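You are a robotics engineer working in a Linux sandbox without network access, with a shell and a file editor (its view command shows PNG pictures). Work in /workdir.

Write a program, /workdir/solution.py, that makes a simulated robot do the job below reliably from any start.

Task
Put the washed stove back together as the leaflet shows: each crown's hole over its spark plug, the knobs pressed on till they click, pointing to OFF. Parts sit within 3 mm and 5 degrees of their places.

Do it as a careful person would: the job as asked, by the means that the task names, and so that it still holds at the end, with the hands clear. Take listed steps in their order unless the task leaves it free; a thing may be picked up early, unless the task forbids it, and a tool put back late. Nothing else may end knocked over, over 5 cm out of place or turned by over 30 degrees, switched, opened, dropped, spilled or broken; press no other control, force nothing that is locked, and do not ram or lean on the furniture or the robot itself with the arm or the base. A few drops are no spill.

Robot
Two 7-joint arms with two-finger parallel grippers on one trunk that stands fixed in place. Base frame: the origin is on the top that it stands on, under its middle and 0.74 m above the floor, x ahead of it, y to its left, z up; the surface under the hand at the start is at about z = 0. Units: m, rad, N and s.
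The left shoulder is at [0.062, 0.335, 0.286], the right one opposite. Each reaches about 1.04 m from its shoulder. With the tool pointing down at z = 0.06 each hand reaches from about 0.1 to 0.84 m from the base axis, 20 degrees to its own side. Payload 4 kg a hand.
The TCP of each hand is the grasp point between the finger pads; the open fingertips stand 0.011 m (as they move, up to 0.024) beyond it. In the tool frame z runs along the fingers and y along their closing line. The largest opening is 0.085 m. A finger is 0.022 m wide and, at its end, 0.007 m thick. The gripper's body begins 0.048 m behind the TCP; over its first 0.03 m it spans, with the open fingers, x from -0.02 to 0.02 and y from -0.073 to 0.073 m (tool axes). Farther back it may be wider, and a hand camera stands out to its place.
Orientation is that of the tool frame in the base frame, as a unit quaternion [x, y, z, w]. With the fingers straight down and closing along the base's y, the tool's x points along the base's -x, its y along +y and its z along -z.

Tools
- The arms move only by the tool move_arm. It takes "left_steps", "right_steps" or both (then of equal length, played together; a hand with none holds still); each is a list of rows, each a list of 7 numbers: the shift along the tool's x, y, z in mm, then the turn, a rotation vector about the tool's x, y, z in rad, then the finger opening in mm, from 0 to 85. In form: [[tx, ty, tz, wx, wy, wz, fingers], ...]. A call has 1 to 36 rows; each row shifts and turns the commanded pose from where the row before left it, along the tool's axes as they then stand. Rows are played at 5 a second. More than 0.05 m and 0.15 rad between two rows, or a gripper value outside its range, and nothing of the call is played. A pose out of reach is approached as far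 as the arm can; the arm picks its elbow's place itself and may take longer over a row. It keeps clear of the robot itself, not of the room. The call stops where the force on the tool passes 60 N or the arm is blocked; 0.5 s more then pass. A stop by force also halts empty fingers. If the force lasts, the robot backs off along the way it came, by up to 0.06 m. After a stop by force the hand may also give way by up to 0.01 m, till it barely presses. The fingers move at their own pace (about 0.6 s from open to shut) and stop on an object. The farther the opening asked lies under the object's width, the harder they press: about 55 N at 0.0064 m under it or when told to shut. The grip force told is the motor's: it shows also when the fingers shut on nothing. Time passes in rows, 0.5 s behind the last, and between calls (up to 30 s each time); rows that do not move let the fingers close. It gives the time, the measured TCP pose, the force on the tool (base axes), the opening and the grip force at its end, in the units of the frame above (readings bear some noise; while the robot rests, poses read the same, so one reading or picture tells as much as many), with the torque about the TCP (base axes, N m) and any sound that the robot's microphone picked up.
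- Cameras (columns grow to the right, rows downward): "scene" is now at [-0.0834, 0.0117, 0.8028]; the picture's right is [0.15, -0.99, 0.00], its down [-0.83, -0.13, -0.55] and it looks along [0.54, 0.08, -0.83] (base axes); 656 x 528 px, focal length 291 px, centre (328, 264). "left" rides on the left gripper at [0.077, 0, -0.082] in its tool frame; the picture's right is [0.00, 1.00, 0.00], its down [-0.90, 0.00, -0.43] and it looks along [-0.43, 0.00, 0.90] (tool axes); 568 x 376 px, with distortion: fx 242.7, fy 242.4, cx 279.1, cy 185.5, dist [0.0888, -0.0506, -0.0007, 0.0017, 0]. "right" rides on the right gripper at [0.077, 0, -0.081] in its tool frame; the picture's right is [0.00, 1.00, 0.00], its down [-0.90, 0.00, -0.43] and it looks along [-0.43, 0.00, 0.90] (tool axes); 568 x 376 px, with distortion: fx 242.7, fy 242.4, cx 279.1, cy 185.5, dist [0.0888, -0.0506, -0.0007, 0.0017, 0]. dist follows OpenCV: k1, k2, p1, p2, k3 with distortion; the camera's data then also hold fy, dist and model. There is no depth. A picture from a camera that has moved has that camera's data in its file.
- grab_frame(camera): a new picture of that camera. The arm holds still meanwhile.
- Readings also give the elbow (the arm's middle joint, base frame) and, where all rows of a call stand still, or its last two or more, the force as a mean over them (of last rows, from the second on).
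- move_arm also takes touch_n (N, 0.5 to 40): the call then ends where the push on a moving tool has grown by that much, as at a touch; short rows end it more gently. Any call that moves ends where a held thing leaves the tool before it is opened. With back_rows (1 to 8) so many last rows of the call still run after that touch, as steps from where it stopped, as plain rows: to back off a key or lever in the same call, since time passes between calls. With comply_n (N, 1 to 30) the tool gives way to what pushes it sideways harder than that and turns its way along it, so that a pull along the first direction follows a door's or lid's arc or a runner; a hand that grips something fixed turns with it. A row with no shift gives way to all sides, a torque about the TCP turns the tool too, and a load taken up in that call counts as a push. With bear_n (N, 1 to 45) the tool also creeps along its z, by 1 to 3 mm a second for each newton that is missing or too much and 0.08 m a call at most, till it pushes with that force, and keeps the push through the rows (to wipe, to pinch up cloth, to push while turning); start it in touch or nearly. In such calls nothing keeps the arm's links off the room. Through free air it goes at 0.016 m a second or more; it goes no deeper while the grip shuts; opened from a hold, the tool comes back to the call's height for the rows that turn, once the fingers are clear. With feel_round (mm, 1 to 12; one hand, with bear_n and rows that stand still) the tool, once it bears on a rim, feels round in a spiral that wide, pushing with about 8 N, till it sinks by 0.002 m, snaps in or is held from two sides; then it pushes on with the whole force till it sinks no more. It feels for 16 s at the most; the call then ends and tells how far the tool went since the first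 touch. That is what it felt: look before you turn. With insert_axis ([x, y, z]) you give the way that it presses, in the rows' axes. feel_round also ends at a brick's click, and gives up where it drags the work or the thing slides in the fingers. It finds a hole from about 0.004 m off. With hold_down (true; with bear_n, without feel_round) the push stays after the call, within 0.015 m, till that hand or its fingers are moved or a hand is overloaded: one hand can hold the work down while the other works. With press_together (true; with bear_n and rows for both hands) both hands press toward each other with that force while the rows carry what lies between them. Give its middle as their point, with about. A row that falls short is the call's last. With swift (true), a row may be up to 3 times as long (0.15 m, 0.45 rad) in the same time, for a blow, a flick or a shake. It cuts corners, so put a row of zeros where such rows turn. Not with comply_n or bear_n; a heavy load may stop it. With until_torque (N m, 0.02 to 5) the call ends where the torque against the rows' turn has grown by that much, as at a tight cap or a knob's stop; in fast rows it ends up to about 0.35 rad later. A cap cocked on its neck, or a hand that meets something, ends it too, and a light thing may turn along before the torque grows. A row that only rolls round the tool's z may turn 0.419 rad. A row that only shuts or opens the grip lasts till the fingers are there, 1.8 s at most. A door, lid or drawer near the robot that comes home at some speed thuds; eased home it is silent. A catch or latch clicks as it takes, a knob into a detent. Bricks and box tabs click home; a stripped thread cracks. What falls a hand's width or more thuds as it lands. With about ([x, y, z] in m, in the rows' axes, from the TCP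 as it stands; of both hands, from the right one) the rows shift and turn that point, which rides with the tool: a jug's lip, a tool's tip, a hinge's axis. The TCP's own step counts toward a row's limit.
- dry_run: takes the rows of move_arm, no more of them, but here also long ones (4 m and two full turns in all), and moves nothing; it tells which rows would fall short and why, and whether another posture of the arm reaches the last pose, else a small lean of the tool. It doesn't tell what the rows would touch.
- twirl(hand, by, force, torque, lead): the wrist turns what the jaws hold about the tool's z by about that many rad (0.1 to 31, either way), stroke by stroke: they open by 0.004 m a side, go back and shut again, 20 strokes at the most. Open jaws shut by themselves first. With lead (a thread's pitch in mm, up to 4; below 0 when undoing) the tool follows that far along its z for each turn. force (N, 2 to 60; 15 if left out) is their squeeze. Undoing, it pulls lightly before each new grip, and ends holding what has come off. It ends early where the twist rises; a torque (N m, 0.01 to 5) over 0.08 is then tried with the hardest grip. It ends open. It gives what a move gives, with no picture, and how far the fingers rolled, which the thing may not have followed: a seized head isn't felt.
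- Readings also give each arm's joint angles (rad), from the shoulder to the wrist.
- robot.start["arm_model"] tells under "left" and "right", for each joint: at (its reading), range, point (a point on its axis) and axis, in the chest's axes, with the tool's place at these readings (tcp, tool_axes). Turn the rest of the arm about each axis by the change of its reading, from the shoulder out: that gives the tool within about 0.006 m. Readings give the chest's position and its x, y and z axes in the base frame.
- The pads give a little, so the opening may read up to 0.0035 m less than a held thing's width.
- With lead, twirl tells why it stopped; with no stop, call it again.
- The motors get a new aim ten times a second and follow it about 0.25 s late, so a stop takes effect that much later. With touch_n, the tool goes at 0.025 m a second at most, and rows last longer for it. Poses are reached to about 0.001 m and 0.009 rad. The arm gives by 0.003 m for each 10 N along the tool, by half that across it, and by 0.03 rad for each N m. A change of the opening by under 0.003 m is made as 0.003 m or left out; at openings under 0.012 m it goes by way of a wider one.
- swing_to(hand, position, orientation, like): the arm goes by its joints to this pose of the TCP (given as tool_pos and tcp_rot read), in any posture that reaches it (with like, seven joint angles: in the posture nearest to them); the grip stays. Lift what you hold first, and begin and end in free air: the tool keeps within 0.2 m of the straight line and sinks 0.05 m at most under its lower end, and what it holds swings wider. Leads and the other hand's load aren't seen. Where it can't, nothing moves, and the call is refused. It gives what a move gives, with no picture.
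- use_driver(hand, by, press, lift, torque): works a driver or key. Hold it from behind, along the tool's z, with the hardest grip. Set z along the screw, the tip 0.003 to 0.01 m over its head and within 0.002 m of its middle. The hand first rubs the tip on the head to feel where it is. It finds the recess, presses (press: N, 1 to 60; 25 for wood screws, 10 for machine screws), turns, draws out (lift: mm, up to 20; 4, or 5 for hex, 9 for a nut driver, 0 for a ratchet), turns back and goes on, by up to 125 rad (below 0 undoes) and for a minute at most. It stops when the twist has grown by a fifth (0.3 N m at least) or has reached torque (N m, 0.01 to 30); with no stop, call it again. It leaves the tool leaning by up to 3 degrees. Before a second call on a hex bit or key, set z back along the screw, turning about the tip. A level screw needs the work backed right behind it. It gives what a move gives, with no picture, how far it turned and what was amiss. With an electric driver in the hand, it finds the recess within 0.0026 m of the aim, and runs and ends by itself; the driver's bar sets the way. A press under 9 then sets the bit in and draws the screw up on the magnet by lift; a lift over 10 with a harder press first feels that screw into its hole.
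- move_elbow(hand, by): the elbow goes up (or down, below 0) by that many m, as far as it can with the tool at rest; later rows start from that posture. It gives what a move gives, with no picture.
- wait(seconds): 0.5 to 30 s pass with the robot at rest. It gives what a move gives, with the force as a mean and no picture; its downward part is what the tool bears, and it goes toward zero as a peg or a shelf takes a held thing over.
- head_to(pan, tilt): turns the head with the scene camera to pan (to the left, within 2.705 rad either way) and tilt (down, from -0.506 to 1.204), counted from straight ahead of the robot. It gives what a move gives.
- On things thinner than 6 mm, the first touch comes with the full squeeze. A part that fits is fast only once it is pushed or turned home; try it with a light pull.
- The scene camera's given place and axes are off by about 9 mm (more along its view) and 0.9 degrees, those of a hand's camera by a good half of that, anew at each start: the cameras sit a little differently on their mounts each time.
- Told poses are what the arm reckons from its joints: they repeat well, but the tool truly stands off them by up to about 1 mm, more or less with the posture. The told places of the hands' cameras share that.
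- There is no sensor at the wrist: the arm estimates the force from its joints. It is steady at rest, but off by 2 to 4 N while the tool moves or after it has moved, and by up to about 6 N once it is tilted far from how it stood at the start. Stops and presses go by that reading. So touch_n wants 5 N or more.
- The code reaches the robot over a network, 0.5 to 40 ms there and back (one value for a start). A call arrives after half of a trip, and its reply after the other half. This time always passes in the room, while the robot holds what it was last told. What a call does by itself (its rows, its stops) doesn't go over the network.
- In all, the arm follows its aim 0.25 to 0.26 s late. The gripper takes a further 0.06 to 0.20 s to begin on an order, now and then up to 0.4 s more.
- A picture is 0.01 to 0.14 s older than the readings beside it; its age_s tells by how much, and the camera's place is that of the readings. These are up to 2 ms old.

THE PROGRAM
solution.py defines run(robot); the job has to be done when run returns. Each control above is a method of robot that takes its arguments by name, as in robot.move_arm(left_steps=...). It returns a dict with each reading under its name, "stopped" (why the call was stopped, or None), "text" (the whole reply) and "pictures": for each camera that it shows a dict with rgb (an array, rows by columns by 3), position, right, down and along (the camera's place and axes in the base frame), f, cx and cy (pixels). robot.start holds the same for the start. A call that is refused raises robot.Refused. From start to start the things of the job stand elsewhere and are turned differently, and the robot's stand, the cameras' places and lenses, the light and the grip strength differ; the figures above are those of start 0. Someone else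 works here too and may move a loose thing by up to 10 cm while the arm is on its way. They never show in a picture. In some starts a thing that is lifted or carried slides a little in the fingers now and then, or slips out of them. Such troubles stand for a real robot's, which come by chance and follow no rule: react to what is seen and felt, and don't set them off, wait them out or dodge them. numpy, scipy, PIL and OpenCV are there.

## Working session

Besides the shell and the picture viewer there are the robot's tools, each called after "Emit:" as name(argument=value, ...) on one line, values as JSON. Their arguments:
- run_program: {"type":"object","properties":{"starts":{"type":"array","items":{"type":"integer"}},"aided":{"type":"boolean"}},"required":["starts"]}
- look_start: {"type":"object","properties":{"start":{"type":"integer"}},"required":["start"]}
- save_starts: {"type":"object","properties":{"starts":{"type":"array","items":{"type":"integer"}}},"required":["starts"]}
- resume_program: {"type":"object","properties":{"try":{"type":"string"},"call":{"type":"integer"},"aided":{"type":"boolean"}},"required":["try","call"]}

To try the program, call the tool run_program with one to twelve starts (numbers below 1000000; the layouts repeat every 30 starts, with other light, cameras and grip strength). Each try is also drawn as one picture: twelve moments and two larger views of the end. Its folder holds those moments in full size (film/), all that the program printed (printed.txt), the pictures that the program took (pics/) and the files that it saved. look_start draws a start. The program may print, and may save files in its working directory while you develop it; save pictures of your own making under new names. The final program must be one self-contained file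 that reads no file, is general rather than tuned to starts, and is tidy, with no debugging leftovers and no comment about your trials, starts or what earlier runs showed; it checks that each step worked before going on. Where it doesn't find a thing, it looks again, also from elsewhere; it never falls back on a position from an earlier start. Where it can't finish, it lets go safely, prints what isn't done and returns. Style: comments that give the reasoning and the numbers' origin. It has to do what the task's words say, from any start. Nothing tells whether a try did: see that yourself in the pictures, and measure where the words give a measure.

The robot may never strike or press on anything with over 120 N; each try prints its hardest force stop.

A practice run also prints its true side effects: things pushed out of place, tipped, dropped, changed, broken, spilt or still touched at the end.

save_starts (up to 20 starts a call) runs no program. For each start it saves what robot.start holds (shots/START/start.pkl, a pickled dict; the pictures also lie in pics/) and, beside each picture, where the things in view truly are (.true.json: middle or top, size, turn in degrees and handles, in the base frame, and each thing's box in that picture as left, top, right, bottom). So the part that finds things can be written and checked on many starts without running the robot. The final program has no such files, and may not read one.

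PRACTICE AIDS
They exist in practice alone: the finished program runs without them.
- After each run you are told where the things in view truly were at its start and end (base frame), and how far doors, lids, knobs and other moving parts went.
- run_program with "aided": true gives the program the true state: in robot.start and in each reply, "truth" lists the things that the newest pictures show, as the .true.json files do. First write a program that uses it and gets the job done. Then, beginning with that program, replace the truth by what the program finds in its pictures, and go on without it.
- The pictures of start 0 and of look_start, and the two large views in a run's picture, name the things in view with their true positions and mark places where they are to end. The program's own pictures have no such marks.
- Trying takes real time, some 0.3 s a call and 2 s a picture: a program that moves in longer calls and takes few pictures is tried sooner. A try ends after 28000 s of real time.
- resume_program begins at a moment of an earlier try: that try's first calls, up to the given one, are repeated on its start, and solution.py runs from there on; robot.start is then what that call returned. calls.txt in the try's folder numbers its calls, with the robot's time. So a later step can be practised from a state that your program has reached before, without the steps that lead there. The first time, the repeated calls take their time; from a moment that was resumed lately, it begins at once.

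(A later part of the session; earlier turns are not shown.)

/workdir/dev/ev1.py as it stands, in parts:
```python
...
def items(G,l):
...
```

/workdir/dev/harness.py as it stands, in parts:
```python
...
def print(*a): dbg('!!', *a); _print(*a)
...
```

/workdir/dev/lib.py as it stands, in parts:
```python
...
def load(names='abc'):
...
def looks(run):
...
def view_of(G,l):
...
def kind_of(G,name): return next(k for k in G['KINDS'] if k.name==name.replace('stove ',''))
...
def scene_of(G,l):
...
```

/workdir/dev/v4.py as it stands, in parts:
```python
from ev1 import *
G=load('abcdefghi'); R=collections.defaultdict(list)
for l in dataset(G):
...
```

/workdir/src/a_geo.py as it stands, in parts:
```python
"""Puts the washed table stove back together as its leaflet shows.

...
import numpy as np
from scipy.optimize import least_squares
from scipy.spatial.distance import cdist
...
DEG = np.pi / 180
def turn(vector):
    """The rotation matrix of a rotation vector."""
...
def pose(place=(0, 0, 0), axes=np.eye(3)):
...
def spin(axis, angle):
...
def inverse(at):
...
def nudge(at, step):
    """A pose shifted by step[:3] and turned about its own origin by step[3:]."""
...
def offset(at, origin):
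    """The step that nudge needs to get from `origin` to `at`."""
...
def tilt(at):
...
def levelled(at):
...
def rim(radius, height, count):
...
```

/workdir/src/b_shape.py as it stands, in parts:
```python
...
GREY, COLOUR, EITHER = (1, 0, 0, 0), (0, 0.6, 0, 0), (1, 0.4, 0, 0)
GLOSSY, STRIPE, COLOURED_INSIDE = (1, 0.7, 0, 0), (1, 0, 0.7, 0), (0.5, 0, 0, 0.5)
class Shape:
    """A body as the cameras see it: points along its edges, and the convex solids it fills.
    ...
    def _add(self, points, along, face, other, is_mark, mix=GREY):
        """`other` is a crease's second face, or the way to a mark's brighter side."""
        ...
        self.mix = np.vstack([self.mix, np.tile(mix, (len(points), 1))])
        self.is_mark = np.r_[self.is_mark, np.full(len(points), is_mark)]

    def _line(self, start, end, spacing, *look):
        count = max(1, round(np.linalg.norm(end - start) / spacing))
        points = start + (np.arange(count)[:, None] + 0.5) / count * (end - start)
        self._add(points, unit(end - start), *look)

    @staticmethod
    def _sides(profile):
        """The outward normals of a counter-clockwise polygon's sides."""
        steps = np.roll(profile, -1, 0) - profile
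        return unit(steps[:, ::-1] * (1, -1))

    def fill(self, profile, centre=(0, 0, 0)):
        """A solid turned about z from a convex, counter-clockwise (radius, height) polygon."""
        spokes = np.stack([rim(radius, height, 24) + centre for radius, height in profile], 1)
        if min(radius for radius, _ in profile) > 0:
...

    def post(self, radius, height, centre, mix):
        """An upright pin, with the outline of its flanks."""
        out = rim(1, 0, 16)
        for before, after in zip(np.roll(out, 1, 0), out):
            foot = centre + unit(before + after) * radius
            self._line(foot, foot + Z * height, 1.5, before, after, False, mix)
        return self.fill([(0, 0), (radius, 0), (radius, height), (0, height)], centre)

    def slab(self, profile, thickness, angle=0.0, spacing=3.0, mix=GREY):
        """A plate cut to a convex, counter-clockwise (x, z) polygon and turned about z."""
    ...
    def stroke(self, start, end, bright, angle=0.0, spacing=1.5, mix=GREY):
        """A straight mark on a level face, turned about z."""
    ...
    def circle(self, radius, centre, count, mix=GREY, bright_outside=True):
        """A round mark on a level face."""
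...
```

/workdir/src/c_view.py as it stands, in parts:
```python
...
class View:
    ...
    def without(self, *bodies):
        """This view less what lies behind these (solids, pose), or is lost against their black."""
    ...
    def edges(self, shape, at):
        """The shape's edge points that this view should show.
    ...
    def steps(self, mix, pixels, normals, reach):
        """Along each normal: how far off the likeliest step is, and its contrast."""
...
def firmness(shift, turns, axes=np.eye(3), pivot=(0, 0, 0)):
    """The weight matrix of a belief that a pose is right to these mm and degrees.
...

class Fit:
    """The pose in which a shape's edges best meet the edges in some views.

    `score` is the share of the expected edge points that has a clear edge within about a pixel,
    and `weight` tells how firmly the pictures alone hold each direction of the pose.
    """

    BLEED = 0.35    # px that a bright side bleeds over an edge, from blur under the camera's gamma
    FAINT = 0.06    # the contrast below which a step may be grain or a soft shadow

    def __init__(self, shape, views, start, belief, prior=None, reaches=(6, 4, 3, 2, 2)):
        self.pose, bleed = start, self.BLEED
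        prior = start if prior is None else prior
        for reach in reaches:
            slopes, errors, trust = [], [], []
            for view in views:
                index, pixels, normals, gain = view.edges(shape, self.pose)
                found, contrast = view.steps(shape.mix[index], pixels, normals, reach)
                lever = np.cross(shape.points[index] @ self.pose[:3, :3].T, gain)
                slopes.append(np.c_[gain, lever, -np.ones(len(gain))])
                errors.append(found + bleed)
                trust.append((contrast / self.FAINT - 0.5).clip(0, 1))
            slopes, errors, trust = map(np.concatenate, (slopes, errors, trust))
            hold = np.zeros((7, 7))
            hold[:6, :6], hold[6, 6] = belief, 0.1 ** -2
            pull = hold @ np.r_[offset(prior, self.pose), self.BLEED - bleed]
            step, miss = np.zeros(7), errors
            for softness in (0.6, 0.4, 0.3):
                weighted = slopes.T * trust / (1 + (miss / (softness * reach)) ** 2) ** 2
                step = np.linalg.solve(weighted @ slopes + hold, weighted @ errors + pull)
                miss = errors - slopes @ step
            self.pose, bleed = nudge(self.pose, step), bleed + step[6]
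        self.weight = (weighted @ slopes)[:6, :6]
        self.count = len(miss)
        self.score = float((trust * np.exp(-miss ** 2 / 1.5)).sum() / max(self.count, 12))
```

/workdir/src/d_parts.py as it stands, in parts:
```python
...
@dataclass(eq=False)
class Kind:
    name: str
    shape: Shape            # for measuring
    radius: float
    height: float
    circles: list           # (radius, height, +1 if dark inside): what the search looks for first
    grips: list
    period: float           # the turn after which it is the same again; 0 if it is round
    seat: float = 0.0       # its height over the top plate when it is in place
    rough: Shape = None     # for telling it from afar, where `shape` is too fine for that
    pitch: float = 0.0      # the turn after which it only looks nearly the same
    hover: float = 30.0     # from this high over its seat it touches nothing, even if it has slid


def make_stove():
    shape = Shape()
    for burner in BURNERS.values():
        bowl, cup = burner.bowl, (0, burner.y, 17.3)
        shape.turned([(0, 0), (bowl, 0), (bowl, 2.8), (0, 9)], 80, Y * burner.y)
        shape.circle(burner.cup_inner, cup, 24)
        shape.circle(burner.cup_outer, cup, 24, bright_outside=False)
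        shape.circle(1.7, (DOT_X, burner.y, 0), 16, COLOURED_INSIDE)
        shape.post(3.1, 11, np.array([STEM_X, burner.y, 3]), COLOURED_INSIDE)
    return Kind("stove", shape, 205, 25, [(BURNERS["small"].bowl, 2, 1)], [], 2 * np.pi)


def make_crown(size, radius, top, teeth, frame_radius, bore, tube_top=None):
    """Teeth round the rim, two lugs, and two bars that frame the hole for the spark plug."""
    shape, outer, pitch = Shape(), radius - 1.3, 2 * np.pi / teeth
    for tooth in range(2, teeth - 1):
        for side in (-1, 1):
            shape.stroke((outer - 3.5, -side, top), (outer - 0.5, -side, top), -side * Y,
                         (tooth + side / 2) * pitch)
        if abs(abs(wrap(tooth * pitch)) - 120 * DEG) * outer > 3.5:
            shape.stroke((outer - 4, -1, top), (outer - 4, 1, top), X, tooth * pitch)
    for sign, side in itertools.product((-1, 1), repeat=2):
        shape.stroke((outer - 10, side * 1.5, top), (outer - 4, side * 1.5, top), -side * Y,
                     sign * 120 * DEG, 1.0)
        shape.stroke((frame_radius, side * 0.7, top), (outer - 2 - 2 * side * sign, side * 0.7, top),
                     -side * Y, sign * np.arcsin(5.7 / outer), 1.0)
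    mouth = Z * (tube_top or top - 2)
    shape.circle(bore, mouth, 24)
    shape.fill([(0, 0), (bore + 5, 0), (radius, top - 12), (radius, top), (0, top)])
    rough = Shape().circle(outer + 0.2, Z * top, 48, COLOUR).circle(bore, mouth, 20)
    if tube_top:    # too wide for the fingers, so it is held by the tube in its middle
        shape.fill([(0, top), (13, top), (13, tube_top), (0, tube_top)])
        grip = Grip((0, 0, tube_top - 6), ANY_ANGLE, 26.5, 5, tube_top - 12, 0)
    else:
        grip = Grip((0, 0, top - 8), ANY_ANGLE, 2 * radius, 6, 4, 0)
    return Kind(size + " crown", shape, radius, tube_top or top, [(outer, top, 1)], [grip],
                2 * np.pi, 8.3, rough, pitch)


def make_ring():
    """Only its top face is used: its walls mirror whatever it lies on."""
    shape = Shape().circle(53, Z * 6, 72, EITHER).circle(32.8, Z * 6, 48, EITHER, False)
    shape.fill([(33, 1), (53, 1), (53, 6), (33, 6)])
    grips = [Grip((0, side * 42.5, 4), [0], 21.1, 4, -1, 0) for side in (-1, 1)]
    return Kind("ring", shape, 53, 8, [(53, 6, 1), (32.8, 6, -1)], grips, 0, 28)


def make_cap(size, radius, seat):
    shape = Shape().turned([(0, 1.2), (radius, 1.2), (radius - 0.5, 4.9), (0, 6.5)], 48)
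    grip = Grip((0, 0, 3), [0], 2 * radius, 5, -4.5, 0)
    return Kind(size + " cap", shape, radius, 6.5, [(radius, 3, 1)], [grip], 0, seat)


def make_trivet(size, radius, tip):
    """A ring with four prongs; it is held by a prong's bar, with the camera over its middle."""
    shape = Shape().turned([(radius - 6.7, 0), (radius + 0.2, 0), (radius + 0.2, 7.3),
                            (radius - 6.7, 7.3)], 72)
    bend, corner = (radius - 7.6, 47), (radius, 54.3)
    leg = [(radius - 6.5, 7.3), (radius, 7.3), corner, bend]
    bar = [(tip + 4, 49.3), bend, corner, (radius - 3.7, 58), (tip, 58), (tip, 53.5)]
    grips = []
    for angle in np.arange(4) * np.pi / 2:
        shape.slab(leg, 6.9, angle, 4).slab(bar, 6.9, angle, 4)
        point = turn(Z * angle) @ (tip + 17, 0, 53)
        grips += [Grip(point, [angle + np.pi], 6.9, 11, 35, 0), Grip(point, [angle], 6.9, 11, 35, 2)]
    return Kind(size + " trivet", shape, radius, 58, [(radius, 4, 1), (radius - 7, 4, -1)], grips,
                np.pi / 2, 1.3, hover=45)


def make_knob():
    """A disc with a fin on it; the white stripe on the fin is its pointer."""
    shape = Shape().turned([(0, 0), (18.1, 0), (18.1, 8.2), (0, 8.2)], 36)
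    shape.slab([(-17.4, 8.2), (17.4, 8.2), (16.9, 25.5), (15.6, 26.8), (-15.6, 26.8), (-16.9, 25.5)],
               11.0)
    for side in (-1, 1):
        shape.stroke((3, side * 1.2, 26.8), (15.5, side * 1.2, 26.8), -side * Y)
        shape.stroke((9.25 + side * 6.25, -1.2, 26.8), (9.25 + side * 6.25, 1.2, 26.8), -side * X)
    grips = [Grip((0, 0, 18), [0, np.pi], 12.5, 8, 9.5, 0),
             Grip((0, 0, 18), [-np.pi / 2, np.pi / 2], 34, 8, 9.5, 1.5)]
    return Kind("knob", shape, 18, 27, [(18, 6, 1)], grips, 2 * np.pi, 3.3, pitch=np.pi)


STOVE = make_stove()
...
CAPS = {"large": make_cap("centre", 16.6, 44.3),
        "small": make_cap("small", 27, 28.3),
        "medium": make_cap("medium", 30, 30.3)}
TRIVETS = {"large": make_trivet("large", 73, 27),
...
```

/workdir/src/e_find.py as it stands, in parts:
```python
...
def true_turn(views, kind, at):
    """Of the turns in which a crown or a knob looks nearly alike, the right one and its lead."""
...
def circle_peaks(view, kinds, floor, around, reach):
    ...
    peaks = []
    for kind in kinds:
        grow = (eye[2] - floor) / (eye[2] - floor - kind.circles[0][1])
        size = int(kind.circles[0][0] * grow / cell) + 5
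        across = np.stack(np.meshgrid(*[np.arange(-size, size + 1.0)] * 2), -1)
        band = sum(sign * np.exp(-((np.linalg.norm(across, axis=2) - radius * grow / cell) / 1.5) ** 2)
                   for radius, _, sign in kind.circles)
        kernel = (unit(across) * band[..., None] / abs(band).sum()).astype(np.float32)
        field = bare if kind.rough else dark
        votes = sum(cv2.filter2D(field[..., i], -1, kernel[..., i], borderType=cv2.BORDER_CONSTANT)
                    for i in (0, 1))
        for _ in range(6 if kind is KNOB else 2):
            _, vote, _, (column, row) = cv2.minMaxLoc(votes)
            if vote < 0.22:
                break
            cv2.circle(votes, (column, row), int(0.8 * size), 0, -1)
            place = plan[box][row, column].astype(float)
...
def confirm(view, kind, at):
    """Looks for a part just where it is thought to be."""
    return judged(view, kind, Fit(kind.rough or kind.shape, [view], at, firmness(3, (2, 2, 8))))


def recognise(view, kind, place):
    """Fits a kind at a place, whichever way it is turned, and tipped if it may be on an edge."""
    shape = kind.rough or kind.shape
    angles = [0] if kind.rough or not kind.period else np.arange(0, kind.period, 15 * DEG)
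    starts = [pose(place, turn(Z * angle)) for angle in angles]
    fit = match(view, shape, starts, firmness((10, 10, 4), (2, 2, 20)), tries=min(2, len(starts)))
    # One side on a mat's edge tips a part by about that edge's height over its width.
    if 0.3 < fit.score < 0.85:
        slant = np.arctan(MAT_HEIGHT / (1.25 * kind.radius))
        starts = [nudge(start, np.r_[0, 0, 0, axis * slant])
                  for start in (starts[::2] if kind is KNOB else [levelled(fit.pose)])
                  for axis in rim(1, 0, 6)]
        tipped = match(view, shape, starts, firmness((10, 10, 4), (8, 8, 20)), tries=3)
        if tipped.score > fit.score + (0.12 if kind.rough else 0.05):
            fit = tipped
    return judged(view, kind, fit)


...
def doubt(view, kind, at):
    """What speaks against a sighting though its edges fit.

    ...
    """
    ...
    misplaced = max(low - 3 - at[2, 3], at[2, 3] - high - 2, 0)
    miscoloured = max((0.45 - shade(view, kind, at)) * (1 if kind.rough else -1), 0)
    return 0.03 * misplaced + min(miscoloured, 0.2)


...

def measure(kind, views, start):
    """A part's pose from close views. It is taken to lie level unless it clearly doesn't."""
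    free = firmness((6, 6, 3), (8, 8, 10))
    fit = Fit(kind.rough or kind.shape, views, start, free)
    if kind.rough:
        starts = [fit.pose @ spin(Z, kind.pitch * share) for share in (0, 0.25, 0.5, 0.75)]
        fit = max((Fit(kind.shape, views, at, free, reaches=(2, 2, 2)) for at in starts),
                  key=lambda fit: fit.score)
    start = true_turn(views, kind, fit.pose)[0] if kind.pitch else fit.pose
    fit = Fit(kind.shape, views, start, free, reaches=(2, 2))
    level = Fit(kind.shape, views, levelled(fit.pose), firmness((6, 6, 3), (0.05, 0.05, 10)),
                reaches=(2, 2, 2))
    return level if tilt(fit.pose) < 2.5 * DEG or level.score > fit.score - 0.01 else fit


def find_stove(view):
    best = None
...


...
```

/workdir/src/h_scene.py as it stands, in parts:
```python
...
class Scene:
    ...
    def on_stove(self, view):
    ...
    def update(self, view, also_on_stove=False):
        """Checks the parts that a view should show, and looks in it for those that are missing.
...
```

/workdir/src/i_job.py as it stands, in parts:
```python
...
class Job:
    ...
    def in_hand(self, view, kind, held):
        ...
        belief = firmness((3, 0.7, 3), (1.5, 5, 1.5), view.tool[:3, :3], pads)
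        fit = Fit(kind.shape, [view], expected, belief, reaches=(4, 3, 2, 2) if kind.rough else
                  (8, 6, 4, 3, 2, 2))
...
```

```bash
cd /workdir; cp -r src dev/src_010; python3 - <<'E'
import re
def sub(f,a,b,n=1):
    s=open(f).read(); assert s.count(a)>=1,(f,a); open(f,'w').write(s.replace(a,b))
f='src/b_shape.py'
sub(f,'''    def post(self''','''    def brim(self, radius, height, count, mix, facing=1):
        """The edge of a round top face whose wall mirrors the table, and so has no clear foot."""
        out = rim(1, 0, count)
        self._add(out * radius + Z * height, np.cross(Z, out), Z, facing * out, False, mix)
        return self

    def post(self''')
f='src/d_parts.py'
sub(f,'''class Kind:
    name: str
''','''class Kind:
    family: str
    size: str
''')
sub(f,'''    hover: float = 30.0     # from this high over its seat it touches nothing, even if it has slid
''','''    hover: float = 30.0     # from this high over its seat it touches nothing, even if it has slid

    def __post_init__(self):
        self.name = f"{self.size} {self.family}".strip()
        self.rough = self.rough or self.shape
        self.is_bare = self.family == "crown"       # bare metal; all other parts are black
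''')
sub(f,'Kind("stove", shape,','Kind("stove", "", shape,')
sub(f,'''    mouth = Z * (tube_top or top - 2)
    shape.circle(bore, mouth, 24)
    shape.fill([(0, 0), (bore + 5, 0), (radius, top - 12), (radius, top), (0, top)])
    rough = Shape().circle(outer + 0.2, Z * top, 48, COLOUR).circle(bore, mouth, 20)
''','''    mouth = Z * (tube_top - 4 if tube_top else top - 2)
    shape.circle(bore, mouth, 24)
    shape.fill([(0, 0), (bore + 5, 0), (radius, top - 12), (radius, top), (0, top)])
    rough = Shape().brim(outer + 0.1, top, 64, COLOUR).circle(bore, mouth, 20)
    rough.fill([(0, 0), (bore + 5, 0), (outer, top - 12), (outer, top), (0, top)])
''')
sub(f,'''    return Kind(size + " crown", shape, radius, tube_top or top, [(outer, top, 1)], [grip],
                2 * np.pi, 8.3, rough, pitch)''','''    return Kind("crown", size, shape, radius, tube_top or top, [(outer, top, 1)], [grip],
                2 * np.pi, 7.0, rough, pitch)''')
sub(f,'''    """Only its top face is used: its walls mirror whatever it lies on."""
    shape = Shape().circle(53, Z * 6, 72, EITHER).circle(32.8, Z * 6, 48, EITHER, False)
''','''    """A flat ring, held across its band."""
    shape = Shape().brim(53, 6, 90, GLOSSY).brim(32.8, 6, 60, GLOSSY, -1)
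''')
sub(f,'Kind("ring", shape, 53, 8, [(53, 6, 1), (32.8, 6, -1)], grips, 0, 28)','Kind("ring", "", shape, 53, 8, [(53, 6, 1), (32.8, 6, -1)], grips, 0, 30.2)')
sub(f,'Kind(size + " cap", shape','Kind("cap", size, shape')
sub(f,'''Kind(size + " trivet", shape, radius, 58, [(radius, 4, 1), (radius - 7, 4, -1)], grips,
                np.pi / 2, 1.3, hover=45)''','''Kind("trivet", size, shape, radius, 58, [(radius, 4, 1), (radius - 7, 4, -1)], grips,
                np.pi / 2, 0.2, hover=45)''')
sub(f,'''(0, 8.2)], 36)
    shape.slab([(-17.4, 8.2), (17.4, 8.2), (16.9, 25.5), (15.6, 26.8), (-15.6, 26.8), (-16.9, 25.5)],
               11.0)
    for side in (-1, 1):
        shape.stroke((3, side * 1.2, 26.8), (15.5, side * 1.2, 26.8), -side * Y)
        shape.stroke((9.25 + side * 6.25, -1.2, 26.8), (9.25 + side * 6.25, 1.2, 26.8), -side * X)
''','''(0, 8.2)], 36, mix=GLOSSY)
    fin = [(-17.4, 8.2), (17.4, 8.2), (16.9, 25.5), (15.6, 26.8), (-15.6, 26.8), (-16.9, 25.5)]
    shape.slab(fin, 11.0, mix=GLOSSY)
    for side, end in ((-1, 3.0), (1, 15.5)):
        shape.stroke((3, side * 1.2, 26.8), (15.5, side * 1.2, 26.8), -side * Y, mix=STRIPE)
        shape.stroke((end, -1.2, 26.8), (end, 1.2, 26.8), -side * X, mix=STRIPE)
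''')
sub(f,'Kind("knob", shape','Kind("knob", "", shape')
sub(f,'44.3','43.6'); sub(f,'27, 28.3','27, 26.8'); sub(f,'30, 30.3','30, 29.3')
f='src/e_find.py'
sub(f,'kind.rough or kind.shape','kind.rough')
sub(f,'field = bare if kind.rough else dark','field = bare if kind.is_bare else dark')
sub(f,'[0] if kind.rough or not','[0] if kind.is_bare or not')
sub(f,'0.12 if kind.rough','0.12 if kind.is_bare')
sub(f,'1 if kind.rough else -1','1 if kind.is_bare else -1')
sub(f,'    if kind.rough:','    if kind.is_bare:')
sub('src/i_job.py','(4, 3, 2, 2) if kind.rough','(4, 3, 2, 2) if kind.is_bare')
f='src/c_view.py'
sub(f,'''    @staticmethod
    def read(''','''    def shifted(self, pixels):
        other = copy.copy(self)
        other.centre = self.centre + pixels
        return other

    @staticmethod
    def read(''')
s=open(f).read(); s=s[:s.index('class Fit:')]+'''class Fit:
    """The pose in which a shape's edges best meet the edges in some views.

    `score` is the share of the expected edge points that has a clear edge within about a pixel,
    and `weight` tells how firmly the pictures alone hold each direction of the pose. The arm
    sways by half a millimetre, so all views but the first may shift a little to agree with it.
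    """

    BLEED = 0.35    # px that a bright side bleeds over an edge, from blur under the camera's gamma
    FAINT = 0.06    # the contrast below which a step may be grain or a soft shadow
    SWAY = 0.5      # px

    def __init__(self, shape, views, start, belief, prior=None, reaches=(6, 4, 3, 2, 2)):
        # The unknowns besides the pose: the bleed's error, then two shifts for each view.
        extras = np.zeros(1 + 2 * len(views))
        spread = np.r_[0.1, 1e-3, 1e-3, np.full(len(extras) - 3, self.SWAY)]
        hold, prior = block_diag(belief, np.diag(spread ** -2)), start if prior is None else prior
        self.pose, self.views = start, views
        for reach in reaches:
            slopes, errors, trust = [], [], []
            for view, own in zip(self.views, np.eye(len(views))):
                index, pixels, normals, gain = view.edges(shape, self.pose)
                found, contrast = view.steps(shape.mix[index], pixels, normals, reach)
                lever = np.cross(shape.points[index] @ self.pose[:3, :3].T, gain)
                slopes.append(np.c_[gain, lever, -np.ones(len(gain)), np.kron(own, normals)])
                errors.append(found + self.BLEED + extras[0])
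                trust.append((contrast / self.FAINT - 0.5).clip(0, 1))
            slopes, errors, trust = map(np.concatenate, (slopes, errors, trust))
            pull, miss = hold @ np.r_[offset(prior, self.pose), -extras], errors
            for softness in (0.6, 0.4, 0.3):
                weighted = slopes.T * trust / (1 + (miss / (softness * reach)) ** 2) ** 2
                step = np.linalg.solve(weighted @ slopes + hold, weighted @ errors + pull)
                miss = errors - slopes @ step
            self.pose, extras = nudge(self.pose, step), extras + step[6:]
            self.views = [view.shifted(by) for view, by in zip(views, extras[1:].reshape(-1, 2))]
        self.weight = (weighted @ slopes)[:6, :6]
        self.count = len(miss)
        self.score = float((trust * np.exp(-miss ** 2 / 1.5)).sum() / max(self.count, 12))


'''
open(f,'w').write(s)
sub('src/a_geo.py','from scipy.optimize','from scipy.linalg import block_diag\nfrom scipy.optimize')
f='src/e_find.py'
s=open(f).read(); a=s.index('def measure'); b=s.index('def find_stove')
s=s[:a]+'''def measure(kind, views, start):
    """A part's pose from close views. It is taken to lie level unless it clearly doesn't."""
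    free = firmness((6, 6, 3), (8, 8, 10))
    fit = Fit(kind.rough, views, start, free)
    if kind.is_bare:
        starts = [fit.pose @ spin(Z, kind.pitch * share) for share in (0, 0.25, 0.5, 0.75)]
        fit = max((Fit(kind.shape, fit.views, at, free, reaches=(3, 2, 2)) for at in starts),
                  key=lambda fit: fit.score)
    start = true_turn(fit.views, kind, fit.pose)[0] if kind.pitch else fit.pose
    fit = Fit(kind.shape, fit.views, start, free, reaches=(2, 2))
    level = Fit(kind.shape, fit.views, levelled(fit.pose), firmness((6, 6, 3), (0.05, 0.05, 10)),
                reaches=(2, 2, 2))
    return level if tilt(fit.pose) < 2.5 * DEG or level.score > fit.score - 0.03 else fit


'''+s[b:]
open(f,'w').write(s)
E
cat > dev/ev2.py <<'E'
# post-release check accuracy
from lib import *
import collections
np.set_printoptions(precision=1,suppress=True,linewidth=200)
G=load('abcdefghi'); globals().update({k:v for k,v in G.items() if k not in('load','look')})
S=collections.defaultdict(list)
for run in sorted(glob.glob('/workdir/runs/010_*')):
    run=run.split('/')[-1]; L=looks(run)
    for i,l in enumerate(L):
        if l['stack'][0]!='install': continue
        k=kind_of(G,l['kind']); sc=scene_of(G,l); goal=l['goal']
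        if 'cap' in k.name: ls=[m for m in L[i+1:i+3] if 'inspect' in m['stack']]
        else: ls=[l]
        if not ls: continue
        on=inverse(sc.stove)@goal; vs=[view_of(G,m) for m in ls]
        st=Fit(STOVE.shape,[sc.on_stove(v).without((k.shape.solids,goal)) for v in vs],sc.stove,firmness((2,2,.7),(.2,.2,.6)))
        want=st.pose@on; f=measure(k,st.views,want); o=offset(f.pose,want)
        T=min((t for t in ls[0]['truth'] if t['name'].replace('stove ','')==k.name),key=lambda t:np.hypot(*(np.array(t['centre'][:2])*1000-goal[:2,3])))
        ts=next(t for t in ls[0]['truth'] if t['name']=='table stove'); tstove=pose(np.array(ts['centre'])*1000,turn(Z*(ts['yaw']+90)*DEG))@pose((32.3,-12,0))
        te=(np.array(T['centre'])*1000-(tstove@on)[:3,3])[:2]
        S[k.name].append(f"{run[9:]:3}{l['call']:4} s{f.score:.2f} n{f.count:3} o {o[:3]} {o[3:]/DEG} true {te} z{T['centre'][2]*1000:.0f} t{T['tilt']} st{st.score:.2f}/{st.count}")
for k in S:
    if len(sys.argv)>1 and not any(a in k for a in sys.argv[1:]): continue
    print(k); print('\n'.join(S[k]))
E
cd dev; time python3 ev2.py cap ring 'large crown' 'small trivet'
```

```text
large crown
1    79 s0.00 n  0 o [0. 0. 0.] [ 0.2 -0.1 -6.2] true [-0.2 -0.5] z92 t0 st0.97/153
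10   83 s0.00 n  0 o [0. 0. 0.] [ 0.1 -0.2 -6.2] true [-0.2  0.5] z92 t0 st0.95/158
17   75 s0.00 n  0 o [0. 0. 0.] [ 0.1 -0.1 -6.2] true [-0.3  1. ] z92 t0 st0.92/219
2    77 s0.00 n  0 o [0.2 0.6 0.1] [ 0.1 -0.  -1.2] true [-0.2  0.5] z92 t0 st0.92/202
24   75 s0.00 n  0 o [0. 0. 0.] [ 0.   0.  -6.2] true [-0.1 -0.1] z92 t0 st0.94/153
28   75 s0.00 n  0 o [0. 0. 0.] [ 0.1 -0.1 -6.2] true [0.7 0. ] z92 t0 st0.95/221
3    77 s0.00 n  0 o [0. 0. 0.] [ 0.1  0.  -6.2] true [1.  0.5] z92 t0 st0.97/172
4    77 s0.00 n  0 o [0. 0. 0.] [ 0.2 -0.  -6.2] true [1.7 0. ] z92 t0 st0.92/162
5    83 s0.00 n  0 o [0. 0. 0.] [ 0.  -0.1 -6.2] true [ 0.9 -0.1] z92 t0 st0.96/165
6    77 s0.00 n  0 o [0. 0. 0.] [ 0.1 -0.1 -6.2] true [ 0.5 -0.1] z92 t0 st0.95/181
7    83 s0.00 n  0 o [0. 0. 0.] [ 0.1 -0.1 -6.2] true [1.4 0.5] z92 t0 st0.95/151
8    77 s0.00 n  0 o [0. 0. 0.] [ 0.1 -0.  -6.2] true [ 0.5 -0.1] z92 t0 st0.96/172
ring
1   104 s0.82 n 23 o [-0.3 -0.4  2.4] [ 0.2 -0.1  0. ] true [-0.2 -0.5] z99 t0 st0.96/123
10  128 s0.83 n 33 o [-0.1 -0.3  1.6] [ 0.1 -0.1 -0. ] true [-0.2  1.5] z99 t0 st0.96/128
17   88 s0.83 n 36 o [0.7 0.1 2.5] [ 0.  -0.2  0. ] true [0.7 0. ] z99 t0 st0.95/203
2    90 s0.87 n 36 o [0.7 1.  2.8] [ 0. -0. -0.] true [-0.2  0.5] z99 t0 st0.93/125
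24   88 s0.49 n 48 o [ 3.  -5.   2.3] [8.5 4.2 0.1] true [-0.1  0.9] z99 t0 st0.96/204
28   88 s0.83 n 30 o [0.6 0.3 1.8] [ 0.1 -0.1 -0. ] true [0.7 0. ] z99 t0 st0.95/204
3    90 s0.79 n 23 o [ 0.6  2.1 -0. ] [ 0.1 -0.1 -0. ] true [ 1.  -0.5] z99 t0 st0.96/217
4   105 s0.82 n 34 o [-0.8 -0.8  1.9] [ 0. -0. -0.] true [ 0.7 -1. ] z99 t0 st0.87/133
5   128 s0.84 n 34 o [0.  2.2 0.9] [ 0.1 -0.2  0. ] true [-0.1  0.9] z99 t0 st0.95/178
6    93 s0.81 n 35 o [-0.2  2.9 -0.1] [ 0.1 -0.1 -0. ] true [ 0.5 -0.1] z99 t0 st0.94/192
7   105 s0.83 n 19 o [-1.1  0.8  0.7] [ 0.1 -0.1  0. ] true [-0.6  0.5] z99 t0 st0.96/126
8    90 s0.77 n 23 o [-0.6 -1.7  0.3] [ 0.1 -0.  -0. ] true [ 0.5 -1.1] z99 t0 st0.96/133
centre cap
1   117 s0.00 n  0 o [0. 0. 0.] [ 0.1 -0.1 -0. ] true [-0.2 -0.5] z112 t0 st0.88/341
10  141 s0.00 n  0 o [0. 0. 0.] [-0.  -0.1  0. ] true [-1.2  0.5] z112 t0 st0.85/361
17  101 s0.00 n  0 o [0. 0. 0.] [-0.1 -0.1  0. ] true [-0.3  0. ] z112 t0 st0.85/369
2   103 s0.00 n  0 o [0. 0. 0.] [-0.1 -0.1 -0. ] true [-0.2 -1.5] z112 t0 st0.84/353
24  101 s0.00 n  0 o [0. 0. 0.] [-0.1 -0.1  0. ] true [ 0.9 -0.1] z112 t0 st0.85/370
28  107 s0.00 n  0 o [0. 0. 0.] [ 0.  -0.1  0. ] true [-0.3  0. ] z112 t0 st0.88/372
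3   103 s0.00 n  0 o [0. 0. 0.] [-0. -0. -0.] true [ 1.  -0.5] z113 t5 st0.88/366
4   118 s0.00 n  0 o [0. 0. 0.] [-0.1 -0.1 -0. ] true [ 1.7 -1. ] z112 t0 st0.80/375
5   141 s0.00 n  0 o [0. 0. 0.] [-0.1  0.  -0. ] true [ 0.9 -0.1] z112 t0 st0.88/343
6   106 s0.00 n  0 o [0. 0. 0.] [ 0. -0. -0.] true [-0.5 -0.1] z112 t0 st0.85/373
7   118 s0.00 n  0 o [0. 0. 0.] [ 0.  -0.1  0. ] true [0.4 0.5] z112 t0 st0.88/363
8   103 s0.00 n  0 o [0. 0. 0.] [-0.1 -0.   0. ] true [ 0.5 -1.1] z112 t0 st0.88/375
small cap
1   134 s0.00 n  0 o [-0.2 -1.4 -0.1] [ 0.1 -0.1  0. ] true [ 0.5 -0.6] z96 t0 st0.93/392
17  119 s0.00 n  0 o [0. 0. 0.] [-0.2 -0.  -0. ] true [0.7 1. ] z96 t0 st0.88/393
2   132 s0.95 n 29 o [ 1.4 -1.1  0.3] [-0.  -0.1  0. ] true [ 1.5 -2.6] z97 t3 st0.85/436
28  125 s0.00 n  0 o [1.4 0.1 0.1] [-0.3  0.   0. ] true [0.7 1. ] z96 t0 st0.82/398
3   121 s0.00 n  0 o [0. 0. 0.] [ 0.   0.1 -0. ] true [1.1 0.3] z97 t3 st0.89/449
4   136 s0.00 n  0 o [0. 0. 0.] [-0.  -0.1 -0. ] true [0.7 0. ] z96 t0 st0.93/432
5   159 s0.00 n  0 o [0. 0. 0.] [ 0. -0.  0.] true [0.3 1.9] z96 t0 st0.89/440
6   124 s0.00 n  0 o [0. 0. 0.] [ 0. -0.  0.] true [1.4 0.7] z96 t0 st0.88/426
7   136 s0.81 n 10 o [ 0.7  0.3 -0.3] [0.1 0.  0. ] true [1.6 1.2] z96 t0 st0.82/394
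8   120 s0.94 n 23 o [ 1.1 -0.4 -0. ] [-0.  0.  0.] true [ 0.4 -1.3] z97 t3 st0.91/406
medium cap
1   152 s0.00 n  0 o [0. 0. 0.] [ 0.  -0.1  0. ] true [-0.6 -0.6] z98 t0 st0.91/331
17  137 s0.25 n  4 o [ 1.7 -0.6 -0.5] [-0.1 -0.  -0. ] true [ 0.7 -0. ] z98 t0 st0.86/432
2   150 s0.00 n  0 o [0. 0. 0.] [-0.1 -0.  -0. ] true [0.4 0.4] z98 t0 st0.84/349
28  144 s0.00 n  0 o [0. 0. 0.] [-0.1 -0.   0. ] true [-0.3 -0. ] z98 t0 st0.85/401
3   138 s0.00 n  0 o [0. 0. 0.] [0. 0. 0.] true [0.8 0.1] z98 t0 st0.90/332
4   153 s0.00 n  0 o [0. 0. 0.] [-0.  -0.1 -0. ] true [-1.3 -1. ] z98 t0 st0.94/333
5   176 s0.00 n  0 o [0. 0. 0.] [ 0.1  0.  -0. ] true [-0.9 -1.2] z98 t0 st0.90/334
6   173 s0.00 n  0 o [0. 0. 0.] [-0. -0.  0.] true [ 0.7 -0.5] z98 t0 st0.86/355
7   155 s0.00 n  0 o [0. 0. 0.] [-0.1 -0.1 -0. ] true [ 0.1 -0.1] z98 t0 st0.83/383
8   138 s0.00 n  0 o [0. 0. 0.] [-0.1 -0.   0. ] true [-2.3 -0.5] z98 t0 st0.85/349
small trivet
1   194 s0.00 n  0 o [0. 0. 0.] [ 0.  -0.1 -0. ] true [0.5 0.4] z95 t0 st0.94/116
17  168 s0.00 n  0 o [0. 0. 0.] [-0.1 -0.1  0. ] true [-0.3  0. ] z95 t0 st0.95/118
2   180 s0.00 n  0 o [0. 0. 0.] [-0.1 -0.1  0. ] true [-0.5  0.4] z95 t0 st0.91/115
28  174 s0.00 n  0 o [0. 0. 0.] [-0. -0. -0.] true [-0.3  0. ] z95 t0 st0.92/114
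3   182 s0.00 n  0 o [0. 0. 0.] [-0.  0. -0.] true [1.1 0.3] z95 t0 st0.94/112
4   185 s0.00 n  0 o [0. 0. 0.] [-0.1 -0.1 -0. ] true [0.7 0. ] z95 t0 st0.95/117
5   206 s0.00 n  0 o [0. 0. 0.] [-0. -0. -0.] true [-0.7 -0.1] z95 t0 st0.94/113
6   203 s0.00 n  0 o [0. 0. 0.] [ 0.  -0.1  0. ] true [0.4 0.7] z95 t0 st0.93/116
7   185 s0.00 n  0 o [0. 0. 0.] [ 0.  -0.1  0. ] true [-0.4  1.2] z95 t0 st0.90/115
8   170 s0.00 n  0 o [0. 0. 0.] [-0.1 -0.   0. ] true [-0.6  0.7] z95 t0 st0.94/115
real	0m5.549s
user	0m5.786s
sys	0m0.389s
```

```bash
cd /workdir/dev; sed -i 's/f=measure(k,st.views,want)/f=measure(k,vs,want)/' ev2.py; python3 ev2.py cap ring 'large crown' 'small trivet' | cut -c1-100
```

```text
large crown
1    79 s0.81 n350 o [-0.1  0.2  0.4] [ 0.2 -0.1 -0.1] true [-0.2 -0.5] z92 t0 st0.97/153
10   83 s0.76 n381 o [ 0.7 -0.1  0.6] [ 0.1 -0.1 -0.4] true [-0.2  0.5] z92 t0 st0.95/158
17   75 s0.77 n368 o [0.6 0.6 0.8] [ 0.1 -0.1 -0.2] true [-0.3  1. ] z92 t0 st0.92/219
2    77 s0.80 n343 o [0.3 0.9 0.4] [ 0.1 -0.  -0.3] true [-0.2  0.5] z92 t0 st0.92/202
24   75 s0.76 n380 o [ 0.4 -0.   0.5] [ 0.   0.  -0.1] true [-0.1 -0.1] z92 t0 st0.94/153
28   75 s0.81 n350 o [0.6 0.2 0.6] [ 0.1 -0.1 -0.1] true [0.7 0. ] z92 t0 st0.95/221
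3    77 s0.83 n336 o [0.2 0.8 0.6] [ 0.1  0.  -0.1] true [1.  0.5] z92 t0 st0.97/172
4    77 s0.72 n352 o [0.9 0.3 0.6] [ 0.2 -0.  -0.2] true [1.7 0. ] z92 t0 st0.92/162
5    83 s0.82 n359 o [ 0.7 -0.2  0.5] [ 0.  -0.1 -0.1] true [ 0.9 -0.1] z92 t0 st0.96/165
6    77 s0.82 n348 o [ 0.6 -0.1  0.6] [ 0.1 -0.   0.1] true [ 0.5 -0.1] z92 t0 st0.95/181
7    83 s0.78 n372 o [0.5 0.4 0.6] [ 0.1 -0.1 -0.1] true [1.4 0.5] z92 t0 st0.95/151
8    77 s0.79 n345 o [0.1 0.2 0.5] [ 0.1 -0.  -0.3] true [ 0.5 -0.1] z92 t0 st0.96/172
ring
1   104 s0.79 n 76 o [-0.3 -0.5  2.6] [ 0.2 -0.1 -0. ] true [-0.2 -0.5] z99 t0 st0.96/123
10  128 s0.75 n 76 o [0.4 0.4 2.5] [ 0.1 -0.1 -0. ] true [-0.2  1.5] z99 t0 st0.96/128
17   88 s0.82 n 77 o [ 0.7 -0.1  2.6] [ 0.1 -0.2 -0. ] true [0.7 0. ] z99 t0 st0.95/203
2    90 s0.72 n 77 o [0.4 0.6 2.4] [ 0. -0. -0.] true [-0.2  0.5] z99 t0 st0.93/125
24   88 s0.80 n 76 o [0.3 0.8 2.3] [ 0.1 -0.1  0. ] true [-0.1  0.9] z99 t0 st0.96/204
28   88 s0.83 n 77 o [0.9 0.1 2.2] [ 0.1 -0.1  0. ] true [0.7 0. ] z99 t0 st0.95/204
3    90 s0.81 n 72 o [0.8 0.2 2.3] [ 0.1 -0.1  0. ] true [ 1.  -0.5] z99 t0 st0.96/217
4   105 s0.75 n 76 o [-0.2 -0.8  2.2] [ 0. -0.  0.] true [ 0.7 -1. ] z99 t0 st0.87/133
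5   128 s0.80 n 78 o [0.3 0.6 2.5] [ 0.1 -0.2 -0. ] true [-0.1  0.9] z99 t0 st0.95/178
6    93 s0.75 n 77 o [0.3 0.6 2.5] [ 0.1 -0.1 -0. ] true [ 0.5 -0.1] z99 t0 st0.94/192
7   105 s0.78 n 77 o [-0.6  0.1  2.5] [ 0.1 -0.1  0. ] true [-0.6  0.5] z99 t0 st0.96/126
8    90 s0.78 n 76 o [ 0.7 -0.8  2.4] [ 0.1 -0.  -0. ] true [ 0.5 -1.1] z99 t0 st0.96/133
centre cap
1   117 s0.59 n 96 o [-0.5 -2.2  2. ] [ 8.4  1.2 -0.3] true [-0.2 -0.5] z112 t0 st0.88/341
10  141 s0.50 n 96 o [-0.5  1.4  0.3] [-0.4 10.7  0.4] true [-1.2  0.5] z112 t0 st0.85/361
17  101 s0.54 n 96 o [ 0.5 -0.2 -1.9] [-0.1 -0.1 -0. ] true [-0.3  0. ] z112 t0 st0.85/369
2   103 s0.55 n 96 o [ 0.7 -1.2 -2.3] [-0.2 -5.1  0. ] true [-0.2 -1.5] z112 t0 st0.84/353
24  101 s0.57 n 96 o [ 0.8 -1.2 -1.5] [-7.4  4.3 -0. ] true [ 0.9 -0.1] z112 t0 st0.85/370
28  107 s0.62 n 96 o [-0.5  0.2 -2.2] [ 0.  -0.1 -0.1] true [-0.3  0. ] z112 t0 st0.88/372
3   103 s0.64 n 96 o [ 0.2 -2.  -0.5] [-3.4  6.5 -0. ] true [ 1.  -0.5] z113 t5 st0.88/366
4   118 s0.52 n 96 o [-0.5 -2.6 -1.7] [-9.6  5.8 -0.1] true [ 1.7 -1. ] z112 t0 st0.80/375
5   141 s0.67 n 96 o [ 0.9 -0.1 -2.1] [-0.1  0.  -0. ] true [ 0.9 -0.1] z112 t0 st0.88/343
6   106 s0.55 n 96 o [-0.5 -1.2 -0.5] [-10.9   3.3   0. ] true [-0.5 -0.1] z112 t0 st0.85/373
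7   118 s0.58 n 96 o [-0.7 -1.6  2.2] [ 9.8  3.8 -0.1] true [0.4 0.5] z112 t0 st0.88/363
8   103 s0.59 n 96 o [ 0.3 -1.2 -2.4] [-0.1 -0.   0. ] true [ 0.5 -1.1] z112 t0 st0.88/375
small cap
1   134 s0.81 n 96 o [ 0.7 -0.5 -1.2] [ 0.1 -0.1 -0. ] true [ 0.5 -0.6] z96 t0 st0.93/392
17  119 s0.84 n 96 o [ 0.1  1.4 -1.4] [-0.2 -0.   0. ] true [0.7 1. ] z96 t0 st0.88/393
2   132 s0.81 n 96 o [ 1.5 -1.5 -0.2] [-0.  -0.1 -0. ] true [ 1.5 -2.6] z97 t3 st0.85/436
28  125 s0.81 n 96 o [-0.1  1.9 -1.8] [-0.3  0.   0. ] true [0.7 1. ] z96 t0 st0.82/398
3   121 s0.82 n 96 o [ 1.2  1.1 -0.3] [-2.1  2.3 -0. ] true [1.1 0.3] z97 t3 st0.89/449
4   136 s0.78 n 96 o [ 0.7  0.2 -0.9] [-0.  -0.1  0. ] true [0.7 0. ] z96 t0 st0.93/432
5   159 s0.80 n 96 o [ 1.3  1.4 -1.2] [ 0. -0. -0.] true [0.3 1.9] z96 t0 st0.89/440
6   124 s0.81 n 96 o [ 0.9  0.7 -1.2] [ 0. -0. -0.] true [1.4 0.7] z96 t0 st0.88/426
7   136 s0.83 n 96 o [ 1.7  1.2 -1. ] [ 0.1  0.  -0. ] true [1.6 1.2] z96 t0 st0.82/394
8   120 s0.80 n 96 o [ 1.2 -0.4 -0.1] [-0.  0.  0.] true [ 0.4 -1.3] z97 t3 st0.91/406
medium cap
1   152 s0.76 n 96 o [ 0.1 -0.2 -0.7] [ 0.  -0.1 -0. ] true [-0.6 -0.6] z98 t0 st0.91/331
17  137 s0.79 n 96 o [ 0.9 -0.4 -0.5] [-0.1 -0.   0. ] true [ 0.7 -0. ] z98 t0 st0.86/432
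2   150 s0.81 n 96 o [ 1.1  0.5 -0.9] [-0.1 -0.   0. ] true [0.4 0.4] z98 t0 st0.84/349
28  144 s0.80 n 96 o [ 0.6  0.3 -0.9] [-0.1 -0.   0. ] true [-0.3 -0. ] z98 t0 st0.85/401
3   138 s0.74 n 96 o [ 0.9  0.2 -0.9] [ 0.  0. -0.] true [0.8 0.1] z98 t0 st0.90/332
4   153 s0.77 n 96 o [ 0.  -0.1 -0.5] [-0.  -0.1 -0. ] true [-1.3 -1. ] z98 t0 st0.94/333
5   176 s0.81 n 96 o [ 0.3 -0.7 -0.8] [ 0.1  0.  -0. ] true [-0.9 -1.2] z98 t0 st0.90/334
6   173 s0.77 n 96 o [ 1.   0.2 -0.8] [-0. -0. -0.] true [ 0.7 -0.5] z98 t0 st0.86/355
7   155 s0.80 n 96 o [ 0.6 -0.3 -0.8] [-0.1 -0.1  0. ] true [ 0.1 -0.1] z98 t0 st0.83/383
8   138 s0.77 n 96 o [-0.6  0.1 -0.9] [-0.1 -0.   0. ] true [-2.3 -0.5] z98 t0 st0.85/349
small trivet
1   194 s0.74 n223 o [ 0.7  0.6 -2.5] [ 0.  -0.1 -0.2] true [0.5 0.4] z95 t0 st0.94/116
17  168 s0.69 n249 o [ 0.1  0.1 -2.3] [-0.1 -0.1  0.4] true [-0.3  0. ] z95 t0 st0.95/118
2   180 s0.74 n231 o [ 0.3  0.8 -2.6] [-0.1 -0.1  0.1] true [-0.5  0.4] z95 t0 st0.91/115
28  174 s0.73 n230 o [ 0.6  0.2 -2.4] [-0. -0.  0.] true [-0.3  0. ] z95 t0 st0.92/114
3   182 s0.75 n229 o [ 0.8  0.3 -2.3] [-0.  0.  0.] true [1.1 0.3] z95 t0 st0.94/112
4   185 s0.74 n248 o [ 0.4  0.2 -1.9] [-0.1 -0.1  0.3] true [0.7 0. ] z95 t0 st0.95/117
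5   206 s0.73 n241 o [ 0.1 -0.  -2.3] [-0.  -0.   0.1] true [-0.7 -0.1] z95 t0 st0.94/113
6   203 s0.69 n226 o [ 0.1  0.8 -2.5] [ 0.  -0.1  0.2] true [0.4 0.7] z95 t0 st0.93/116
7   185 s0.74 n227 o [-0.5  0.9 -2.7] [ 0.  -0.1  0.1] true [-0.4  1.2] z95 t0 st0.90/115
8   170 s0.73 n227 o [ 0.4  0.5 -2.5] [-0.1 -0.  -0.2] true [-0.6  0.7] z95 t0 st0.94/115
```

```bash
cd /workdir/dev; sed -i "s/if 'cap' in k.name: ls=/if 0: ls=/" ev2.py; python3 ev2.py cap knob 'large trivet' 'medium'| cut -c1-100 | awk 'NF<4 || NR%2==0 || /t[1-9] /'
```

```text
medium crown
1    50 s0.91 n241 o [ 0.6 -0.  -1.3] [-0.1 -0.1 -0.2] true [-0.6 -0.6] z85 t0 st0.94/269
17   48 s0.90 n241 o [ 0.6 -0.4 -0.8] [-0.2 -0.1  0.4] true [-0.3 -0. ] z85 t0 st0.95/300
24   48 s0.92 n241 o [ 0.7 -0.1 -1.3] [-0.1 -0.1  0.3] true [ 2.1 -0.2] z85 t0 st0.96/196
3    50 s0.91 n241 o [ 0.4 -0.2 -1.7] [-0.2 -0.   0.2] true [ 0.8 -0.9] z85 t0 st0.93/288
5    50 s0.89 n241 o [ 0.5 -0.2 -1.3] [-0.1 -0.  -0.3] true [-0.9 -0.2] z85 t0 st0.94/282
7    50 s0.88 n241 o [ 0.9  0.4 -1.6] [-0.1 -0.2  0. ] true [0.1 0.9] z85 t0 st0.94/162
centre cap
10  141 s0.64 n 48 o [ 1.  -0.1  1.6] [ 0.1 -0.1 -0. ] true [-1.2  0.5] z112 t0 st0.95/173
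2   103 s0.65 n 48 o [ 0.2 -2.2 -2.8] [-7.8 -7.9 -0.2] true [-0.2 -1.5] z112 t0 st0.87/211
28  107 s0.61 n 48 o [ 0.3 -0.2  0.5] [ 0.1 -0.   0.1] true [-0.3  0. ] z112 t0 st0.95/181
3   103 s0.62 n 48 o [ 1.3 -1.1 -1.4] [-1.8 -4.5  0. ] true [ 1.  -0.5] z113 t5 st0.96/186
4   118 s0.62 n 48 o [ 0.9 -0.4 -0.6] [0.2 0.  0. ] true [ 1.7 -1. ] z112 t0 st0.86/198
6   106 s0.74 n 48 o [ 0.5 -0.3  0.7] [ 0.2 -0.1  0. ] true [-0.5 -0.1] z112 t0 st0.95/188
8   103 s0.76 n 48 o [ 1.  -1.4  0.3] [0.1 0.  0. ] true [ 0.5 -1.1] z112 t0 st0.96/194
small cap
1   134 s0.84 n 48 o [-0.7  0.5 -3.1] [ 0.1 -0.2 -0. ] true [ 0.5 -0.6] z96 t0 st0.96/233
2   132 s0.82 n 48 o [ 0.5 -1.2 -1.5] [ 0.  -0.1 -0. ] true [ 1.5 -2.6] z97 t3 st0.92/258
3   121 s0.90 n 48 o [-0.2 -0.8 -3.1] [-2.4  2.4  0. ] true [1.1 0.3] z97 t3 st0.94/200
5   159 s0.94 n 48 o [-0.1 -0.  -3.4] [-0.  -0.1  0. ] true [0.3 1.9] z96 t0 st0.94/197
7   136 s0.87 n 48 o [ 0.  -0.2 -3.7] [-0.1 -0.1 -0. ] true [1.6 1.2] z96 t0 st0.90/190
8   120 s0.86 n 48 o [-0.2  0.5 -2.9] [1.8 2.2 0. ] true [ 0.4 -1.3] z97 t3 st0.95/249
medium cap
17  137 s0.74 n 48 o [-0.  -0.1 -1.2] [-0.1 -0.1 -0. ] true [ 0.7 -0. ] z98 t0 st0.86/210
28  144 s0.82 n 48 o [ 0.3 -0.1 -1.2] [-0.1 -0.1  0. ] true [-0.3 -0. ] z98 t0 st0.93/129
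4   153 s0.77 n 48 o [-0.3 -0.2 -0.5] [-0.1 -0.2  0. ] true [-1.3 -1. ] z98 t0 st0.97/127
6   173 s0.86 n 48 o [ 0.6 -0.3 -1.1] [-0.1 -0.2  0. ] true [ 0.7 -0.5] z98 t0 st0.95/123
8   138 s0.89 n 48 o [-0.9 -0.3 -1.2] [-0.2 -0.2  0. ] true [-2.3 -0.5] z98 t0 st0.95/131
medium trivet
1   169 s0.75 n257 o [ 0.6  0.1 -2.1] [ 0.1 -0.1  0.1] true [-0.6 -0.6] z95 t0 st0.96/91
2   167 s0.70 n247 o [ 1.  -0.1 -2. ] [-0.  -0.1  0.2] true [ 0.4 -0.6] z95 t0 st0.95/87
3   169 s0.74 n258 o [-0.4 -0.2 -1.8] [-0.  -0.  -0.1] true [-1.2 -0.9] z95 t0 st0.95/96
5   193 s0.76 n265 o [ 1.3 -0.2 -1.9] [ 0.  -0.1  0.1] true [ 0.1 -0.2] z95 t0 st0.95/92
7   172 s0.73 n254 o [ 0.3  0.4 -2.2] [ 0.1 -0.1  0.4] true [-0.9 -0.1] z95 t0 st0.93/92
large trivet
17  182 s0.67 n254 o [ 0.4  1.  -1.2] [-0.  -0.1 -0.1] true [-0.3  1. ] z95 t0 st0.89/62
28  188 s0.68 n264 o [ 0.1 -0.2 -1.8] [-0.  -0.1 -0.2] true [ 0.7 -1. ] z95 t0 st0.97/60
4   201 s0.63 n273 o [-0.6  1.2 -2.1] [-0.  -0.1  0.1] true [0.7 0. ] z95 t0 st0.88/60
6   217 s0.65 n256 o [ 0.6  0.7 -1.3] [ 0.  -0.1 -0.2] true [ 0.5 -0.1] z95 t0 st0.94/60
8   186 s0.71 n276 o [ 0.5  0.1 -1.7] [ 0.  -0.   0.3] true [ 0.5 -0.1] z95 t0 st0.98/60
knob
1   221 s0.95 n 72 o [-0.1  0.7 -0.3] [-0.  -0.1 -1.2] true [-0.4  0.5] z80 t0 st0.96/60
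1   259 s0.91 n 72 o [-0.2 -0.3 -0.3] [ 0.2  0.  -0.4] true [-0.6 -0.4] z82 t0 st0.78/66
17  196 s0.82 n 69 o [ 0.  -0.6  0.5] [-0.1 -0.1 -0.3] true [-0.3 -1. ] z80 t0 st0.80/57
2   207 s0.81 n 69 o [-0.3 -0.3  0.2] [-0.1 -0.  -1. ] true [-0.4 -1.5] z80 t0 st0.71/60
28  202 s0.80 n 70 o [0.6 0.  0.4] [ 0.  -0.   0.3] true [-0.3 -0. ] z80 t0 st0.88/60
28  234 s0.75 n 70 o [-0.3  0.5 -0.1] [0.  0.1 1.1] true [-1.3  1. ] z80 t0 st0.87/46
28  267 s0.84 n 66 o [ 0.5  0.4 -2. ] [0.  0.  0.6] true [-0.3  0. ] z82 t0 st0.97/12
3   228 s0.89 n 64 o [ 0.2 -0.1 -0.5] [-0.   0.  -0.3] true [-0.4 -0.2] z82 t0 st0.98/46
3   263 s0.88 n 67 o [ 0.1  0.2 -1.1] [-0.   0.  -0.2] true [-0.2  0.2] z82 t0 st0.97/32
4   234 s0.90 n 64 o [-0.2  0.  -1.7] [-0.  -0.1  0.8] true [0.7 0. ] z82 t0 st0.92/46
4   299 s0.90 n 64 o [ 0.5 -0.1 -0. ] [-0.  -0.1 -1.9] true [-1.3  1. ] z82 t0 st0.98/32
5   255 s0.88 n 67 o [ 0.1 -0.3 -1. ] [ 0.1 -0.   1. ] true [-1.   0.3] z82 t0 st0.96/46
6   248 s0.87 n 65 o [-0.2 -0.  -1.1] [ 0.1 -0.1  0.2] true [-0.7 -0.8] z82 t0 st0.85/55
7   237 s0.88 n 65 o [ 0.1 -0.  -0.9] [ 0.1 -0.1  0.4] true [0.3 0.3] z82 t0 st0.95/87
7   267 s0.89 n 63 o [ 0.1 -0.1 -0.6] [ 0.1 -0.   0.5] true [-0.3  1. ] z82 t0 st0.90/39
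8   199 s0.96 n 72 o [ 0.2  0.6 -0.6] [-0.  -0.  -0.3] true [0.8 1.6] z80 t0 st0.96/66
8   239 s0.87 n 67 o [-0.2 -0.1 -1.5] [ 0.  -0.   0.1] true [-1.5  0.8] z82 t0 st0.98/32
```

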